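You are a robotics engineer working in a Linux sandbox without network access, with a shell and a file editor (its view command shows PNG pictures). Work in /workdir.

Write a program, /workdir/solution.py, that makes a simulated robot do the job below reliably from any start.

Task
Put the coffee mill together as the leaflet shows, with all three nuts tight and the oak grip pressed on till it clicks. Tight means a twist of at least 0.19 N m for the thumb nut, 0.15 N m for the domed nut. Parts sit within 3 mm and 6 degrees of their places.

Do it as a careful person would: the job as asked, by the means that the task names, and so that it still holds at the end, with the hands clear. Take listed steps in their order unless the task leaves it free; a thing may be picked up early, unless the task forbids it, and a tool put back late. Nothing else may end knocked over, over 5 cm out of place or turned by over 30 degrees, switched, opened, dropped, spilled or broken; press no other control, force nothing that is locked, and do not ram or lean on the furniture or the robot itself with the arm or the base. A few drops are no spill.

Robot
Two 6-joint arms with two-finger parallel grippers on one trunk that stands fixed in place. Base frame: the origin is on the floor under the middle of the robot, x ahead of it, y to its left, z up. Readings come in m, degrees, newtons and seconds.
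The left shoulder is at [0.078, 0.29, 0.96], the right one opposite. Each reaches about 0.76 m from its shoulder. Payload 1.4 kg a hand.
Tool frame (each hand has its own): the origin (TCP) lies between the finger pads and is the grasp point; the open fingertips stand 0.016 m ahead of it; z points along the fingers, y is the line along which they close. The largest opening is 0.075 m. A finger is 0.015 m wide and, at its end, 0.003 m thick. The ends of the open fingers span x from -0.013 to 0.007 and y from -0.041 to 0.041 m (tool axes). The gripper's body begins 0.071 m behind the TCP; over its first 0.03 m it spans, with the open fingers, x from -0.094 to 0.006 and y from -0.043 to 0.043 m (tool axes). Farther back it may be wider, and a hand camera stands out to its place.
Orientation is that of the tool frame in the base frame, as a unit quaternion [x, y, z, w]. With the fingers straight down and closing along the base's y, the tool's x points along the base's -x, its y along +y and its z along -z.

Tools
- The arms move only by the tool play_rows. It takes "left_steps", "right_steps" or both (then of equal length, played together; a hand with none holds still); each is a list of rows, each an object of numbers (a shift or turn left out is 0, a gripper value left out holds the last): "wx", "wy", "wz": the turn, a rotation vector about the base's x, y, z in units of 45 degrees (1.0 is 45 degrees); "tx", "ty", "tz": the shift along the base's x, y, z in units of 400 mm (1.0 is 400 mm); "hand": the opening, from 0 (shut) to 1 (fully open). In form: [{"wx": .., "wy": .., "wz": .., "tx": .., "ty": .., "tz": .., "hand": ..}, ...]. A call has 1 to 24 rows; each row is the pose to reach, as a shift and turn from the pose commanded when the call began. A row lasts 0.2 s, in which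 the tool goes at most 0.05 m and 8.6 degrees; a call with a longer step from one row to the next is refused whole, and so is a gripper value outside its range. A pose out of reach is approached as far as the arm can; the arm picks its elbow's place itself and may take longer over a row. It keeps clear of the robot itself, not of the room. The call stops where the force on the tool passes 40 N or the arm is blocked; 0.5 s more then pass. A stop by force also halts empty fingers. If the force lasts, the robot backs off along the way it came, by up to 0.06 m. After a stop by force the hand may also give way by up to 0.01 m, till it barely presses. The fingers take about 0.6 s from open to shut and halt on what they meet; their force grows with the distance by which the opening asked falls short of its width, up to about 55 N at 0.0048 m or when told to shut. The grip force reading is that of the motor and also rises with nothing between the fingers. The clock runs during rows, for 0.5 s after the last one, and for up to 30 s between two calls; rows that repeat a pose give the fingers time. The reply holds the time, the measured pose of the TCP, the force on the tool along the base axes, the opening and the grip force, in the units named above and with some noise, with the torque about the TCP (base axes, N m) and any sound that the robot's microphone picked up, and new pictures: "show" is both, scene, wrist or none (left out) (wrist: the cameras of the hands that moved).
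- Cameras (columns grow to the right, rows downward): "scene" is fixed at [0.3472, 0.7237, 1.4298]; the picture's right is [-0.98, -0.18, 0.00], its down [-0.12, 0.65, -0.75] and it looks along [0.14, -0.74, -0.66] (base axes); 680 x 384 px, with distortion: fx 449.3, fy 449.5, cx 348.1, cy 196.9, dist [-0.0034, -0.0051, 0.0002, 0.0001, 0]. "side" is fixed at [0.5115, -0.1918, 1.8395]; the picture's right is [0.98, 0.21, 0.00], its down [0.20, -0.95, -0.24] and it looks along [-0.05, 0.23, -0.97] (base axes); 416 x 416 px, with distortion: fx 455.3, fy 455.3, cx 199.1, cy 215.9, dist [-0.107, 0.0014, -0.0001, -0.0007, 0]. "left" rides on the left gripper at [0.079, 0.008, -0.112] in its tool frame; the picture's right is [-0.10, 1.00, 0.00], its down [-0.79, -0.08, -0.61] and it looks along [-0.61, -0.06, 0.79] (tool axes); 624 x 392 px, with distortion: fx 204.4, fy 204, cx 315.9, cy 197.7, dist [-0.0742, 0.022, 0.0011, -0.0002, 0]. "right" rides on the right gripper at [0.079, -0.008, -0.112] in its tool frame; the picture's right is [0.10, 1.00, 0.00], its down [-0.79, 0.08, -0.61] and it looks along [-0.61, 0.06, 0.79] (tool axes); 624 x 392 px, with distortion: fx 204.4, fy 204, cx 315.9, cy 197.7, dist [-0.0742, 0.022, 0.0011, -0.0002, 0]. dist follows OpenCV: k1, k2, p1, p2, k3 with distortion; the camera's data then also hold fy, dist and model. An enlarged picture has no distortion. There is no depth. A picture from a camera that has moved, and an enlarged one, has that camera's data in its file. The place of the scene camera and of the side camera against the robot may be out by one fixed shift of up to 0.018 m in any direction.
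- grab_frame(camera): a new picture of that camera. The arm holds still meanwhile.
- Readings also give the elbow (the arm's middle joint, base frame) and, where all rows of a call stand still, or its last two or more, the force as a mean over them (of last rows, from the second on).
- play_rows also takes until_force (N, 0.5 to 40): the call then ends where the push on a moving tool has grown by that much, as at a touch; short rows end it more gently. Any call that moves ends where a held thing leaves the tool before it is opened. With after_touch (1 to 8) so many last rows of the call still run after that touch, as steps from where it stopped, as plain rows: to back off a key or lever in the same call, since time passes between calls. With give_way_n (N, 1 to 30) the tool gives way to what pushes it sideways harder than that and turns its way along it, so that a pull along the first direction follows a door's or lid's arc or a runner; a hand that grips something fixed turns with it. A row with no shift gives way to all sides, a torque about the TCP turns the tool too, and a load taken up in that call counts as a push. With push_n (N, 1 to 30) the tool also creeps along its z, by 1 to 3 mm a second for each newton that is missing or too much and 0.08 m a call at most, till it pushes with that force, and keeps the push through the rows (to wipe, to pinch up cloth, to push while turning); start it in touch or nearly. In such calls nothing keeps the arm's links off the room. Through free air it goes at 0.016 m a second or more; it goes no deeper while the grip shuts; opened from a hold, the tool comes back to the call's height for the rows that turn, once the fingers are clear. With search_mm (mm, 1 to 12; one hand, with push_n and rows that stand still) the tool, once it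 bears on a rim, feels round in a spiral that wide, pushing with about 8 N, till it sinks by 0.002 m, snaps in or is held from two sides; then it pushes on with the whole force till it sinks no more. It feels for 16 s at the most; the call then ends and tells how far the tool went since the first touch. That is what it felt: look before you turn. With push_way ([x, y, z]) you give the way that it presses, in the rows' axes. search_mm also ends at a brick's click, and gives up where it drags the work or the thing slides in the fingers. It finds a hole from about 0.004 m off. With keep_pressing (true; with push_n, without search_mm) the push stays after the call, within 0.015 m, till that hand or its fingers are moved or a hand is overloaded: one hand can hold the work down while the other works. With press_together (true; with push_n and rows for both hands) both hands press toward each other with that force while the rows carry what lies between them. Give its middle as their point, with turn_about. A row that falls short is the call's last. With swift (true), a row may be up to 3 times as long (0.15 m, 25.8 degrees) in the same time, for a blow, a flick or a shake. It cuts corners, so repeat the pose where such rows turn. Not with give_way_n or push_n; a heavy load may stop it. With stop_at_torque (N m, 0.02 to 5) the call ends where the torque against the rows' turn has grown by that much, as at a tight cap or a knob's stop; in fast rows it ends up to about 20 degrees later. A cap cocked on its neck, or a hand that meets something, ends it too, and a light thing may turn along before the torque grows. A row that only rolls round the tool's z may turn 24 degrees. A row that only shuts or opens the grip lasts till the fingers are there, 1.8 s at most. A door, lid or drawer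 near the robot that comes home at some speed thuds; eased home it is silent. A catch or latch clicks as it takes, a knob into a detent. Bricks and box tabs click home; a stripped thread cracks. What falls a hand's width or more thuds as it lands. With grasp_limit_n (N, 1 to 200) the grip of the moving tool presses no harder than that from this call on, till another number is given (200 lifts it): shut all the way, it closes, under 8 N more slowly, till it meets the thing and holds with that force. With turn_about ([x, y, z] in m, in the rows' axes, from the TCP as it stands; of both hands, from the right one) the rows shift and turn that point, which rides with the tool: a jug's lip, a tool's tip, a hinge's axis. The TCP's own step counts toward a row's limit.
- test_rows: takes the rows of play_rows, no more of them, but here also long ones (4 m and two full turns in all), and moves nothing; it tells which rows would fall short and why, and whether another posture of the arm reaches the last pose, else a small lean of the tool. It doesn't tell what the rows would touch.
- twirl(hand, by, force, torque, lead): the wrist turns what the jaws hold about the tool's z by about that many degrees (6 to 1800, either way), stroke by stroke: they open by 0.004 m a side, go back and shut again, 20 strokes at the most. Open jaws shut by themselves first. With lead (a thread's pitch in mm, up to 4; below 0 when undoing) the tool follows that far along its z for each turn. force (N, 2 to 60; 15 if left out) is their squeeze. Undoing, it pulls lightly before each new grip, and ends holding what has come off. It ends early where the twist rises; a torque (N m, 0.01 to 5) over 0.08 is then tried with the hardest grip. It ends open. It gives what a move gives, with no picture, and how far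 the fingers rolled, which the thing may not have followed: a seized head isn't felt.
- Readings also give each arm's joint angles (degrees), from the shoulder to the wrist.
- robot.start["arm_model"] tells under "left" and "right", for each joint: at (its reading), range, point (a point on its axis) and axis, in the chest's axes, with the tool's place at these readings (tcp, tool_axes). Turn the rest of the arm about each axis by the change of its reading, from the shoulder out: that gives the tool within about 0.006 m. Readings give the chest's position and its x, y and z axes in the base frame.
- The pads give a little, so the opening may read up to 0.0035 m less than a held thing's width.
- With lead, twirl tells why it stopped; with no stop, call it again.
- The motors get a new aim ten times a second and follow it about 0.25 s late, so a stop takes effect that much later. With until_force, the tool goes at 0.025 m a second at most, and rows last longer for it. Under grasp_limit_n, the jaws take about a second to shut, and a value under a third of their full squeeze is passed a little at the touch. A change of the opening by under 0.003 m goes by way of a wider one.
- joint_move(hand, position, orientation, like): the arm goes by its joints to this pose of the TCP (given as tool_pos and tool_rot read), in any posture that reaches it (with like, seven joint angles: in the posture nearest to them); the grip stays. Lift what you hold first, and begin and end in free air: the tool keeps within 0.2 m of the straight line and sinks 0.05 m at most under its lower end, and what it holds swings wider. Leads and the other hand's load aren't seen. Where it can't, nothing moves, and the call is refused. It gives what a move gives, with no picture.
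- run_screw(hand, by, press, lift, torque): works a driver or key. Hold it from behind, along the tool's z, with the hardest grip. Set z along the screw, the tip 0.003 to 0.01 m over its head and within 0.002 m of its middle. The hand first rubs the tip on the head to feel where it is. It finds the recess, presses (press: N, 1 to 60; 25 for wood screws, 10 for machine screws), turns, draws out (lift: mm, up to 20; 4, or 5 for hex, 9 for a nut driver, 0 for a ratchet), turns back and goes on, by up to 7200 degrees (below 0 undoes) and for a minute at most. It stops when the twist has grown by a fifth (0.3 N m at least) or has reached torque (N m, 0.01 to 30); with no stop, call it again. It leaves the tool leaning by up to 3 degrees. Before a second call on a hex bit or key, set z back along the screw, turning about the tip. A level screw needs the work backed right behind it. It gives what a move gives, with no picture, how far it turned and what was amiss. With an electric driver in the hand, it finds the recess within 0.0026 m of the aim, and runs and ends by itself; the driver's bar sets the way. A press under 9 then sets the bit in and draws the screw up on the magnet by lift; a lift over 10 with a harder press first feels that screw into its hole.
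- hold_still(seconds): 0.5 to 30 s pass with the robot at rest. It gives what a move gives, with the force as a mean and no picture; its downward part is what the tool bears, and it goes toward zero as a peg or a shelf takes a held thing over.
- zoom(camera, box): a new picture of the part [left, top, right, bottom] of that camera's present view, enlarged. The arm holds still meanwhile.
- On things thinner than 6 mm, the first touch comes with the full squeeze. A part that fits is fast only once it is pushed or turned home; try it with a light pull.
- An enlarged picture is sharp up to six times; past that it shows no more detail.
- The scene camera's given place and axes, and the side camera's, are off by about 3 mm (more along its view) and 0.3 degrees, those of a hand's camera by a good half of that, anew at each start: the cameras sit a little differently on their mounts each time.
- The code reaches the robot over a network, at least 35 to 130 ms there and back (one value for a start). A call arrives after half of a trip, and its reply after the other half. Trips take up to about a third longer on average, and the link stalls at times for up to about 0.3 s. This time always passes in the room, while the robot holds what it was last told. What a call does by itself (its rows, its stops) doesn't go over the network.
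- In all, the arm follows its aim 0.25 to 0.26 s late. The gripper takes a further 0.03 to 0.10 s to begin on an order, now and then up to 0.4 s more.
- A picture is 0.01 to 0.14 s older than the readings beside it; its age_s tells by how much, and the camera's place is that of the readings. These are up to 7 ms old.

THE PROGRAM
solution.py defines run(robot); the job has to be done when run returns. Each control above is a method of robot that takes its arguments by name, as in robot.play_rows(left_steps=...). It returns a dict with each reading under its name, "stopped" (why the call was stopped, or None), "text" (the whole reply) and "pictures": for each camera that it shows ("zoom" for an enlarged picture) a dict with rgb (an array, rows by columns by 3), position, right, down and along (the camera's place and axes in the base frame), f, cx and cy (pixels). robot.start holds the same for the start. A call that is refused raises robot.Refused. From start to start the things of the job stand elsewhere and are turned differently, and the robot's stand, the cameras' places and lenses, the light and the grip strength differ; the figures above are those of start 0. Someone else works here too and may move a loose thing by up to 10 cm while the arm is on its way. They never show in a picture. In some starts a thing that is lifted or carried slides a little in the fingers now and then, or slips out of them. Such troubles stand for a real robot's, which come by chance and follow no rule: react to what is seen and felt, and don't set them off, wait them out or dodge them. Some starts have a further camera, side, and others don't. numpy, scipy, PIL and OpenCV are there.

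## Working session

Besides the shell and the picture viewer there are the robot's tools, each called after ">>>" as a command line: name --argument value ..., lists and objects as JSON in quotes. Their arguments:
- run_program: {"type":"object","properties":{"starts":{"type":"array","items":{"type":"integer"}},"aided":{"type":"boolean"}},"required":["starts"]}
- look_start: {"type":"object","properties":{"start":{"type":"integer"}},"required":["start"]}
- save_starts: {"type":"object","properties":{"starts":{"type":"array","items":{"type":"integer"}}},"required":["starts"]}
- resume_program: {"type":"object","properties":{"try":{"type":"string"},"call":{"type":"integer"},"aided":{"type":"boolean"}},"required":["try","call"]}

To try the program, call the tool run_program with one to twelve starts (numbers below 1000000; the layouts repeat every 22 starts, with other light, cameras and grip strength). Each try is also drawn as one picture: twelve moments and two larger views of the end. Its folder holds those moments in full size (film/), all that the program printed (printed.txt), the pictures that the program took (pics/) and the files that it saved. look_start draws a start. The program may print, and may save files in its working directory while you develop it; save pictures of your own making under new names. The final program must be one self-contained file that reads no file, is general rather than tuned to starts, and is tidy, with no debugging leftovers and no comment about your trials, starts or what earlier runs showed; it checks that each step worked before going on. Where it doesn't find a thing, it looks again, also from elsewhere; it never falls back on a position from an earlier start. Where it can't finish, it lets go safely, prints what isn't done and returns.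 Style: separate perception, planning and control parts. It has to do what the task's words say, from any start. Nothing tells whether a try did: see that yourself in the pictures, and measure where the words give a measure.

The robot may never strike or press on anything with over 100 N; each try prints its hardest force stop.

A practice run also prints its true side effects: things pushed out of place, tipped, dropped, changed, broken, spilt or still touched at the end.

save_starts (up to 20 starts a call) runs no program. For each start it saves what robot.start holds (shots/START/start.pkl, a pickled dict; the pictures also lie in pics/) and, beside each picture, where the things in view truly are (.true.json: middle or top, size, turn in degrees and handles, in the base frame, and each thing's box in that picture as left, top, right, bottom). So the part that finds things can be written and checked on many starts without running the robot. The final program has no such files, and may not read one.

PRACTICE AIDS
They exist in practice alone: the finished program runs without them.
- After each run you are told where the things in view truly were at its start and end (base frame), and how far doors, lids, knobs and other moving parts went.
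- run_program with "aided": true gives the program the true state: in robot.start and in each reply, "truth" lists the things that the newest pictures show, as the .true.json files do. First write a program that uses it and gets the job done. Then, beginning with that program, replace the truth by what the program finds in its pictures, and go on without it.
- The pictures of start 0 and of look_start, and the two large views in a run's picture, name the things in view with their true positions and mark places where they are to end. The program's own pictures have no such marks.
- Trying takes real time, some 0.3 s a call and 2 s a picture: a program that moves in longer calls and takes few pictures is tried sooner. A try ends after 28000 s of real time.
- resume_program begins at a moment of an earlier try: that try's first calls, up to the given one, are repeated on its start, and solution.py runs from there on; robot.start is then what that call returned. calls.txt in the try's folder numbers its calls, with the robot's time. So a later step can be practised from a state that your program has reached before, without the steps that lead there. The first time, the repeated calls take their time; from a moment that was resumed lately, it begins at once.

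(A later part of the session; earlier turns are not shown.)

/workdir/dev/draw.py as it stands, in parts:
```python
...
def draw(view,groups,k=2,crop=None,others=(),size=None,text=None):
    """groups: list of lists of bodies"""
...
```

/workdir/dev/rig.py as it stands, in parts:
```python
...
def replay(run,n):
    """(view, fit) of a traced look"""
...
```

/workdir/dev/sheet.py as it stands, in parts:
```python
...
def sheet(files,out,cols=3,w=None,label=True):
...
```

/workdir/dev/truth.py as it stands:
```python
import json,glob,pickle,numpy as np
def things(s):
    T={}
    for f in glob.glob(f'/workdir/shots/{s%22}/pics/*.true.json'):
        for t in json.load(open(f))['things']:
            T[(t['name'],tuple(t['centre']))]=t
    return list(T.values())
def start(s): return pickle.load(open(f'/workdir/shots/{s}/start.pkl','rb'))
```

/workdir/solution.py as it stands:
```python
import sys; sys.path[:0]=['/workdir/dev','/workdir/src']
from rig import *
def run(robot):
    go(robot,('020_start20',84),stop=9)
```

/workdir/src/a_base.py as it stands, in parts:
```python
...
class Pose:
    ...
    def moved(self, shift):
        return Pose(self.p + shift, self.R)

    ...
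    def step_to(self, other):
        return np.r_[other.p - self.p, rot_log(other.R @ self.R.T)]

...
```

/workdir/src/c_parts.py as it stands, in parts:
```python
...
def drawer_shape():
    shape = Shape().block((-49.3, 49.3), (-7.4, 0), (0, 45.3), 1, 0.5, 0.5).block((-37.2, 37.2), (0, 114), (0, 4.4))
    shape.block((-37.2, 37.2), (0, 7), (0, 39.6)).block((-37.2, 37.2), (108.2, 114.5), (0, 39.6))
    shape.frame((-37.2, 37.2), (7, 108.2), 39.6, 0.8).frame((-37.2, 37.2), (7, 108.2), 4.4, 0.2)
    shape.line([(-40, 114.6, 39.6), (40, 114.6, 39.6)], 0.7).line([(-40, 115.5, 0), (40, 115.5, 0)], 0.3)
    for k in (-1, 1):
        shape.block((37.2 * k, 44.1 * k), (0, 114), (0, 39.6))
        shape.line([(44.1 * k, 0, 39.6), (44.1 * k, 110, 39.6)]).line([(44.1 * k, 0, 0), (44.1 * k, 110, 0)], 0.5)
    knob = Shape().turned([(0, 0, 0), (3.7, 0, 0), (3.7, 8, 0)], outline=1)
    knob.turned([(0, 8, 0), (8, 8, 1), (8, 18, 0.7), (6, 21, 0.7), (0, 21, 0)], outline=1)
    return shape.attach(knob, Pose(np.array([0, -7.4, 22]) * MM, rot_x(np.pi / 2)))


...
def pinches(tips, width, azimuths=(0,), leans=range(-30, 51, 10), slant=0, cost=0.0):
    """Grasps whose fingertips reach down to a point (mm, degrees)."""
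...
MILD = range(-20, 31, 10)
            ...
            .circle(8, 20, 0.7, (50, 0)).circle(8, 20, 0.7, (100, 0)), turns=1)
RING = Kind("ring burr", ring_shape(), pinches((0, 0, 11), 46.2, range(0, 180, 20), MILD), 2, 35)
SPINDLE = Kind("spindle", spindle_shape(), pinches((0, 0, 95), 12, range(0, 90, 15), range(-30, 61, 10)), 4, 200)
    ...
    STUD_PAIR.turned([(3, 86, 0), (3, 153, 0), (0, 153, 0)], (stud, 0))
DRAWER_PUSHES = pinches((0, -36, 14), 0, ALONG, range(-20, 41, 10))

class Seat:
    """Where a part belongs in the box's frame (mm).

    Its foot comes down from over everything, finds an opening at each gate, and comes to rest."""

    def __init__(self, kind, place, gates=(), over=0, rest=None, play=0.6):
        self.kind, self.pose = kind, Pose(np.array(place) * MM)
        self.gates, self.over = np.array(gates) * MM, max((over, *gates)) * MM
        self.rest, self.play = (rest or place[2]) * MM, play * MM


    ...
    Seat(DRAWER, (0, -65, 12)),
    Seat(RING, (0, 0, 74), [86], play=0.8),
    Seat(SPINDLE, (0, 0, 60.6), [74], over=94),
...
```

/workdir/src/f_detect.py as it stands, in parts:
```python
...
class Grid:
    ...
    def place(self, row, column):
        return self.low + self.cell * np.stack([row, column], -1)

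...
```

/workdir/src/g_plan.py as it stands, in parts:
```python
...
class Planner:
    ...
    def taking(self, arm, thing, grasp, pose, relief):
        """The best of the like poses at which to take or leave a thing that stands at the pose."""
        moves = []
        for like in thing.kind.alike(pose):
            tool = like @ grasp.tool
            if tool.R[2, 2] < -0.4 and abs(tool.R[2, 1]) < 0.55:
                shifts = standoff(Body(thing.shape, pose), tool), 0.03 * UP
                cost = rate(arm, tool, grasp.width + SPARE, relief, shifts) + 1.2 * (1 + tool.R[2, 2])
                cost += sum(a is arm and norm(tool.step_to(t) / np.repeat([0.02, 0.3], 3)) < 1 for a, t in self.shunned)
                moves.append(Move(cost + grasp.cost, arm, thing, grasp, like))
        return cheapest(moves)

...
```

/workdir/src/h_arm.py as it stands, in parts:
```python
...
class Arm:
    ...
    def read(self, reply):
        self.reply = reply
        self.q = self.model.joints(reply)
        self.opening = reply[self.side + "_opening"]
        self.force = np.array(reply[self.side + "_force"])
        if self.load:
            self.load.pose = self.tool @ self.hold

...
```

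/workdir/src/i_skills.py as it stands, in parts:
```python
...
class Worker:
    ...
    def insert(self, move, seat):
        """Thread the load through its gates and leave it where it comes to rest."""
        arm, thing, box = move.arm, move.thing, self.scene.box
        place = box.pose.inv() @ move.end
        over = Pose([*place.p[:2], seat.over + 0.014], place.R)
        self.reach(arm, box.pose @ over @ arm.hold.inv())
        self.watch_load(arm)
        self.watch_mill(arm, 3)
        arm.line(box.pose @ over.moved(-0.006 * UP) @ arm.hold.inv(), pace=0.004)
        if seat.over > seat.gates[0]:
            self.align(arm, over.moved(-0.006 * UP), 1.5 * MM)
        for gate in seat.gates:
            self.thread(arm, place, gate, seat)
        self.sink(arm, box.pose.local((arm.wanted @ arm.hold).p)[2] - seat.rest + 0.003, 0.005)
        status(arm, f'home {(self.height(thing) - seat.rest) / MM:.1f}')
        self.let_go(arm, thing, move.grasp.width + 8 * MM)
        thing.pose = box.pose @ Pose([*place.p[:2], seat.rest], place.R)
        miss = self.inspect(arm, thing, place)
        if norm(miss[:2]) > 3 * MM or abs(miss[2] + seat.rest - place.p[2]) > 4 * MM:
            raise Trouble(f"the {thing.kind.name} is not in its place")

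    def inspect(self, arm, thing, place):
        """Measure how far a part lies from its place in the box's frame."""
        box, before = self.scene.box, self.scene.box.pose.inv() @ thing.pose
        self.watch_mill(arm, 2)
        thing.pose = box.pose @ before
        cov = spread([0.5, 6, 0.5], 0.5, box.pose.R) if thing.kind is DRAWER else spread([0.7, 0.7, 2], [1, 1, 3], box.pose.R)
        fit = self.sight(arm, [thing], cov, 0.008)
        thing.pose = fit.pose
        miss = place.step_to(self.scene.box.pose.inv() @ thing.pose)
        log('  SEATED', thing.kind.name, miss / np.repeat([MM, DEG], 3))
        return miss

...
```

View /workdir/dev/v.png

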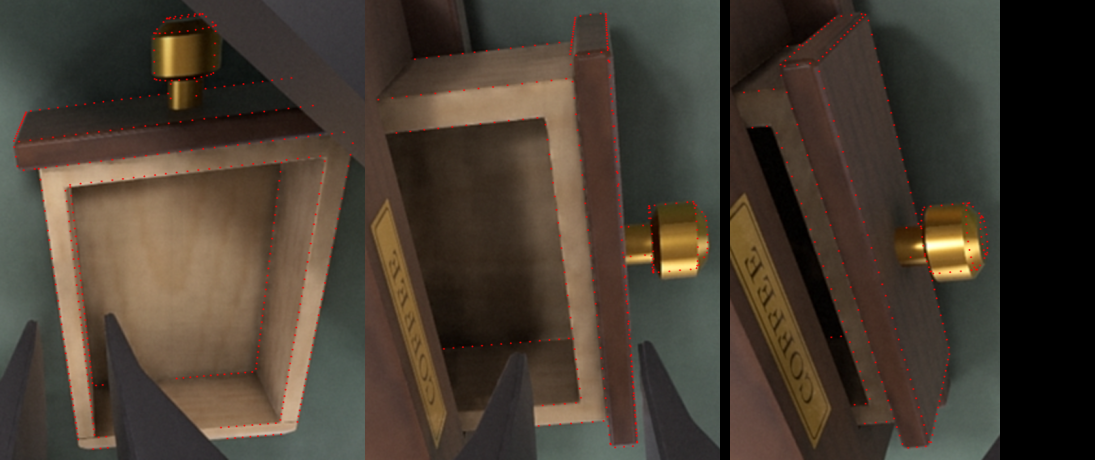

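```bash
cd /workdir; python - <<'E'
p='src/c_parts.py';s=open(p).read()
s=s.replace("(3.7, 8, 0)], outline=1)","(3.7, 7.5, 0)], outline=1)").replace("[(0, 8, 0), (8, 8, 1), (8, 18, 0.7), (6, 21, 0.7), (0, 21, 0)]","[(0, 7.5, 0), (8.4, 7.5, 1), (8.4, 18.6, 0.7), (5, 21.5, 0.5), (0, 21.5, 0)]").replace("[0, -7.4, 22]","[0, -7.4, 21.7]").replace("pinches((0, -36, 14)","pinches((0, -33, 14)")
open(p,'w').write(s)
E
cat > dev/lg.sh <<'E'
#!/bin/bash
# lg.sh run from [to]
awk -v a=$2 -v b=${3:-99999} '$1+0>=a && $1+0<=b' /workdir/runs/$1*/log.txt | grep -v "travel\|lift\|^ \|^$${4:+\|$4}" | sed 's/  */ /g; s/\[ /[/g; s/ \]/]/g; s/\. / /g; s/\.\]/]/g; s/-0 /0 /g' | cut -c1-130
E
chmod +x dev/lg.sh; sed -i "s/go(robot.*/go(robot,('022_start20',132),stop=11)/" solution.py; python dev/dry.py 20 | tail -1
```

```text
cpu 34 sim 114
```

>>> resume_program --try "022_start20" --call 132

```text
start 20: the program ran to its end; ended at 201 s after 39 calls; force stops 0; side effects: none; picture: runs/023_start20/film.png
truly, at the start (base frame, m): mill box middle [0.423, 0.115, 0.816], turned 133.0 degrees; grounds drawer middle [0.219, 0.134, 0.763], turned -50.0 degrees; ring burr middle [0.291, 0.419, 0.75], turned -33.0 degrees; burr spindle middle [0.65, 0.047, 0.82], turned -60.0 degrees; copper hopper middle [0.398, 0.303, 0.76], turned 36.0 degrees; iron bridge middle [0.589, -0.122, 0.748], turned 6.0 degrees; coil spring middle [0.473, -0.04, 0.748], turned 107.0 degrees; grind wheel middle [0.436, -0.14, 0.746], turned -122.0 degrees; nylon collar middle [0.579, 0.134, 0.745], turned -78.0 degrees; iron crank middle [0.529, 0.002, 0.757], turned -72.0 degrees; long brass spacer middle [0.416, -0.066, 0.761], turned -115.0 degrees; long brass spacer middle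 [0.478, -0.165, 0.761], turned -149.0 degrees; domed nut middle [0.5, -0.214, 0.751], turned 127.0 degrees; oak grip middle [0.499, 0.245, 0.758], turned 123.0 degrees; thumb nut middle [0.287, 0.056, 0.746], turned 80.0 degrees; thumb nut middle [0.342, -0.07, 0.746], turned -106.0 degrees
truly, at the end (base frame, m): mill box middle [0.28, 0.086, 0.816], turned 178.0 degrees; grounds drawer middle [0.28, 0.105, 0.777], turned 178.0 degrees; ring burr middle [0.291, 0.419, 0.75], turned -33.0 degrees; burr spindle middle [0.65, 0.047, 0.82], turned -60.0 degrees; copper hopper middle [0.398, 0.303, 0.76], turned 36.0 degrees; iron bridge middle [0.589, -0.122, 0.748], turned 6.0 degrees; coil spring middle [0.473, -0.04, 0.748], turned 107.0 degrees; grind wheel middle [0.436, -0.14, 0.746], turned -122.0 degrees; nylon collar middle [0.579, 0.134, 0.745], turned -78.0 degrees; iron crank middle [0.529, 0.002, 0.757], turned -72.0 degrees; long brass spacer middle [0.416, -0.066, 0.761], turned -115.0 degrees; long brass spacer middle [0.478, -0.165, 0.761], turned -149.0 degrees; domed nut middle [0.5, -0.214, 0.751], turned 127.0 degrees; oak grip middle [0.499, 0.245, 0.758], turned 123.0 degrees; thumb nut middle [0.313, -0.026, 0.746], turned 60.0 degrees; thumb nut middle [0.342, -0.07, 0.746], turned -106.0 degrees
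a_base.Trouble: no arm reaches the place of the ring burr
```

```bash
cd /workdir; python - <<'E'
p='src/c_parts.py';s=open(p).read()
s=s.replace("Seat(RING, (0, 0, 74), [86], play=0.8)","Seat(RING, (0, 0, 74), [86], rest=78, play=0.8)").replace("pinches((0, 0, 11), 46.2, range(0, 180, 20), MILD)","pinches((0, 0, 11.5), 46.2, range(0, 180, 15), MILD)")
s=s.replace("Its foot comes down from over everything, finds an opening at each gate, and comes to rest.","Its foot comes down from over everything, finds an opening at each gate, and is let go at rest.")
open(p,'w').write(s)
p='src/g_plan.py';s=open(p).read()
s=s.replace("""            tool = like @ grasp.tool
            rise = (seat.over + 0.014 - seat.pose.p[2]) * UP
""","""            tool = like.moved((seat.rest - seat.pose.p[2]) * UP) @ grasp.tool
            rise = (seat.over + 0.014 - seat.rest) * UP
""")
open(p,'w').write(s)
p='src/i_skills.py';s=open(p).read()
s=s.replace("abs(miss[2] + seat.rest - place.p[2]) > 4 * MM:","not -4 * MM < miss[2] < seat.rest - place.p[2] + 4 * MM:")
s=s.replace("miss = place.step_to(self.scene.box.pose.inv() @ thing.pose)","miss = place.step_to(box.pose.inv() @ thing.pose)")
open(p,'w').write(s)
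E
python dev/dry.py 20 | tail -14; grep CHECK runs/023*/log.txt; dev/lg.sh 023 155
```

```text
MOVE spacer True 1.67 right [ 0.42 -0.07  0.74] lean 10.00
MOVE spacer True 1.67 right [ 0.48 -0.17  0.74] lean 10.00
MOVE hopper True 0.51 left [0.4  0.3  0.74] lean 28.00
MOVE bridge True 2.52 right [ 0.59 -0.12  0.74] lean 20.00
MOVE thumb nut True 0.07 right [ 0.38 -0.09  0.74] lean 10.00
MOVE thumb nut True 0.08 right [ 0.5  -0.09  0.74] lean 10.00
MOVE spring True 1.70 right [ 0.47 -0.04  0.74] lean 10.00
MOVE grind wheel True 0.10 right [ 0.44 -0.14  0.74] lean 10.00
MOVE collar True 1.86 left [0.58 0.13 0.74] lean 20.00
MOVE crank False 0.82 left [0.52 0.04 0.74] lean 30.00
MOVE crank True 0.28 left [0.32 0.29 0.74] lean 10.00
MOVE domed nut True 0.21 right [ 0.5  -0.21  0.74] lean 10.00
MOVE oak grip True 0.09 left [0.5  0.24 0.74] lean 10.00
cpu 39 sim 491
171 CHECKPOINT 171 done 3 cpu 4
155 see box q0.78 n415 d [0.2 -0.2 -0.2 0 0 0]
155 miss [-0.87 1.57 -1.47 0.16 0.15 -0.01]
157 see box q0.79 n426 d [-0.3 0.2 -0.1 0.1 0 -0]
157 miss [-0.01 0.79 -1.33 0.01 -0.02 0.07]
158 ledge [0.1 -67.9 13.94]: t184 short [0.1 0.2 -3.6 0.2 0.2 0.1] F [0 2 3] open 14.4 
159 entered [-0.56 -52.73 14.24]: t186 short [-0.7 -0.8 -3.7 0.3 -0.1 0] F [-2 1 2] open 14.4 
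160 in [-0.07 -103.47 14.72]: t189 short [-0.1 -1.3 -2.7 -0.2 0 -0] F [0 1 -1] open 14.4 
163 see box q0.77 n577 d [-1.4 -1.1 0.6 0 -0.1 -0.2]
164 see drawer q0.71 n201 d [0.1 2.8 -0.9 0.5 0.1 0.3]
164 SEATED drawer [-0.09 -4.24 1.86 -0.7 -0.1 0.35]
166 see box q0.78 n556 d [1.7 1 -0.5 -0.1 0 0.2]
168 pushed: t199 short [-0.7 -10.6 -1.6 -1.7 -0.1 0.2] F [1 4 2] open 0.0 
170 see box q0.74 n573 d [-0.6 -0.5 0.5 0 0.1 0]
171 see drawer q0.56 n99 d [-0.6 0.3 0 1.2 -0.9 0.1]
171 SEATED drawer [0.64 -0.27 0.02 -1.22 0.85 0.12]
171 CHECKPOINT 171 done 3 cpu 4
171 Traceback (most recent call last):
```

```bash
cd /workdir; sed -i "s/go(robot.*/go(robot,('023_start20',171),stop=11)/" solution.py
```

```text
(no output)
```

>>> resume_program --try "023_start20" --call 171

```text
start 20: the program ran to its end; ended at 242 s after 36 calls; force stops 0; side effects: none; picture: runs/024_start20/film.png
truly, at the start (base frame, m): mill box middle [0.423, 0.115, 0.816], turned 133.0 degrees; grounds drawer middle [0.219, 0.134, 0.763], turned -50.0 degrees; ring burr middle [0.291, 0.419, 0.75], turned -33.0 degrees; burr spindle middle [0.65, 0.047, 0.82], turned -60.0 degrees; copper hopper middle [0.398, 0.303, 0.76], turned 36.0 degrees; iron bridge middle [0.589, -0.122, 0.748], turned 6.0 degrees; coil spring middle [0.473, -0.04, 0.748], turned 107.0 degrees; grind wheel middle [0.436, -0.14, 0.746], turned -122.0 degrees; nylon collar middle [0.579, 0.134, 0.745], turned -78.0 degrees; iron crank middle [0.529, 0.002, 0.757], turned -72.0 degrees; long brass spacer middle [0.416, -0.066, 0.761], turned -115.0 degrees; long brass spacer middle [0.478, -0.165, 0.761], turned -149.0 degrees; domed nut middle [0.5, -0.214, 0.751], turned 127.0 degrees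; oak grip middle [0.499, 0.245, 0.758], turned 123.0 degrees; thumb nut middle [0.287, 0.056, 0.746], turned 80.0 degrees; thumb nut middle [0.342, -0.07, 0.746], turned -106.0 degrees
truly, at the end (base frame, m): mill box middle [0.28, 0.086, 0.816], turned 178.0 degrees; grounds drawer middle [0.28, 0.105, 0.777], turned 178.0 degrees; ring burr middle [0.28, 0.084, 0.828], turned -2.0 degrees; burr spindle middle [0.65, 0.047, 0.82], turned -60.0 degrees; copper hopper middle [0.398, 0.303, 0.76], turned 36.0 degrees; iron bridge middle [0.589, -0.122, 0.748], turned 6.0 degrees; coil spring middle [0.473, -0.04, 0.748], turned 107.0 degrees; grind wheel middle [0.436, -0.14, 0.746], turned -122.0 degrees; nylon collar middle [0.579, 0.134, 0.745], turned -78.0 degrees; iron crank middle [0.529, 0.002, 0.757], turned -72.0 degrees; long brass spacer middle [0.416, -0.066, 0.761], turned -115.0 degrees; long brass spacer middle [0.478, -0.165, 0.761], turned -149.0 degrees; domed nut middle [0.5, -0.214, 0.751], turned 127.0 degrees; oak grip middle [0.499, 0.245, 0.758], turned 123.0 degrees; thumb nut middle [0.313, -0.026, 0.746], turned 60.0 degrees; thumb nut middle [0.342, -0.07, 0.746], turned -106.0 degrees
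a_base.Trouble: the ring burr is not in its place
```

```bash
cd /workdir; dev/lg.sh 024 171 999 'see box\|grip:' | head -90
```

```text
171 MOVE ring burr True 1.06 left [0.29 0.42 0.74] lean 0.25
173 see ring burr q0.70 n228 d [0.6 5.5 3.1 -0.1 0.2 0.2]
175 see ring burr q0.66 n232 d [0.2 1.2 -0.5 0 0.1 -0.1]
176 off [-0.64 0.57 -1.02]
177 grip: t208 short [0.8 -0.3 0.6 0.1 -0.3 -0] F [0 -1 1] open 45.2 
179 see ring burr q0.67 n191 d [1.7 -0.7 -0.2 0.2 -0.7 -8.8]
181 see ring burr q0.77 n190 d [-0.1 0 0 -0.1 0.1 10.9]
185 miss [-0.15 -0.43 -2.08 -0.04 0.01 0.13]
186 gate 4.4 at [0.56 0.28]: t222 short [0.7 0.6 -12.4 0.1 0.1 0.1] F [0 0 10] open 45.2 
188 see ring burr q0.77 n188 d [0.5 0 0.3 0 -1.7 1.2]
190 miss [0.63 0.43 2.23 -0.12 -0.19 0.05]
191 gate 3.8 at [2.41 0.99]: t228 short [-0.1 0.7 -11.9 0.2 0.2 0.1] F [0 -2 8] open 45.2 
193 see ring burr q0.77 n185 d [0.2 0.2 0.4 0.9 -0.5 -3.2]
195 miss [1.35 -0.63 0.64 -0.12 0.11 0.14]
197 miss [1.39 -0.69 1 -0.12 0.12 0.06]
199 miss [-0.5 0.77 1.79 0.21 0.54 -0.06]
201 miss [0.44 0.03 1.49 0.07 0.33 -0.07]
202 gate -5.0 at [2.97 -0.37]: t238 short [-0.6 0.1 -3 0.1 0.3 0] F [0 -1 2] open 45.2 
203 home 2.8: t239 short [-0.6 0.4 -5.8 0.1 0.4 0.1] F [0 -1 4] open 45.2 
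207 see ring burr q0.70 n223 d [-3.2 0.9 4.2 0.5 -0.2 0.5]
207 SEATED ring burr [3.23 -0.78 8.15 -0.51 0.17 0.52]
207 Traceback (most recent call last):
```

```bash
cd /workdir; cat > dev/m15.py <<'E'
from rig import *
from load import *
ims=[]
for n in(175,181,206,207):
    v,f=replay('024',n)[0];ims.append(draw(v,[f.bodies],2,others=f.others,size=(760,478)))
sheet(ims,'/workdir/dev/v.png',2)
E
python dev/m15.py
```

```text
(no output)
```

View /workdir/dev/v.png

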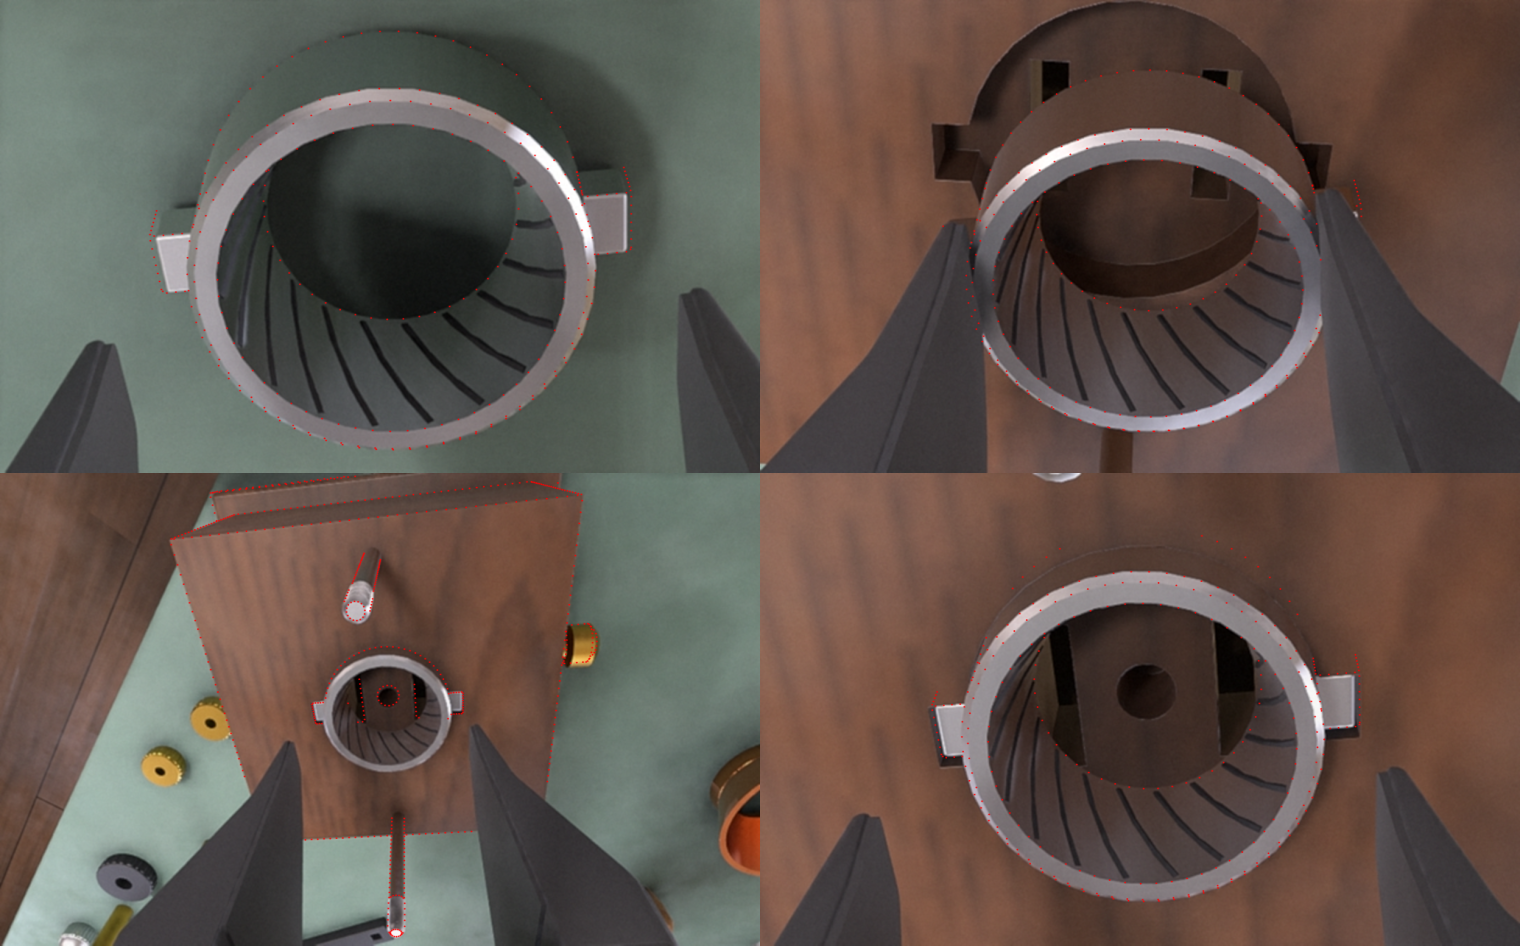

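```bash
cd /workdir; ls; wc -l src/*.py dev/*.py; ls runs | tail -20; cat solution.py
```

```text
dev
pics
runs
shots
solution.py
src
start0
   189 src/a_base.py
   188 src/b_shapes.py
   169 src/c_parts.py
   227 src/d_vision.py
   212 src/e_calib.py
   108 src/f_detect.py
   328 src/g_plan.py
   136 src/h_arm.py
   269 src/i_skills.py
    68 src/j_job.py
    17 dev/abs.py
    19 dev/c1.py
     8 dev/cal1.py
    21 dev/cal2.py
    22 dev/cal3.py
    14 dev/cal4.py
    25 dev/dbg.py
    97 dev/dims.py
    19 dev/draw.py
    38 dev/dry.py
    45 dev/ex.py
    22 dev/exb.py
    22 dev/fing.py
    18 dev/fr.py
    22 dev/k0.py
   122 dev/lab.py
    18 dev/lay.py
    26 dev/leaf.py
    32 dev/load.py
    14 dev/m1.py
    20 dev/m10.py
    18 dev/m11.py
    28 dev/m12.py
    38 dev/m13.py
    16 dev/m14.py
     6 dev/m15.py
    15 dev/m2.py
    25 dev/m3.py
    18 dev/m4.py
    11 dev/m5.py
     4 dev/m6.py
    11 dev/m7.py
     3 dev/m8.py
     8 dev/m9.py
    22 dev/p1.py
    11 dev/p2.py
    30 dev/pfit.py
     7 dev/plot.py
    56 dev/rig.py
    73 dev/sfm.py
    15 dev/sheet.py
    23 dev/survey.py
     8 dev/truth.py
     8 dev/ts.py
  2989 total
012_start137
012_start138
012_start139
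012_start140
012_start141
012_start142
013_start141
014_start137
014_start139
014_start142
015_start3
016_start3
017_start3
018_start3
019_start3
020_start20
021_start20
022_start20
023_start20
024_start20
import sys; sys.path[:0]=['/workdir/dev','/workdir/src']
from rig import *
def run(robot):
    go(robot,('023_start20',171),stop=11)
```

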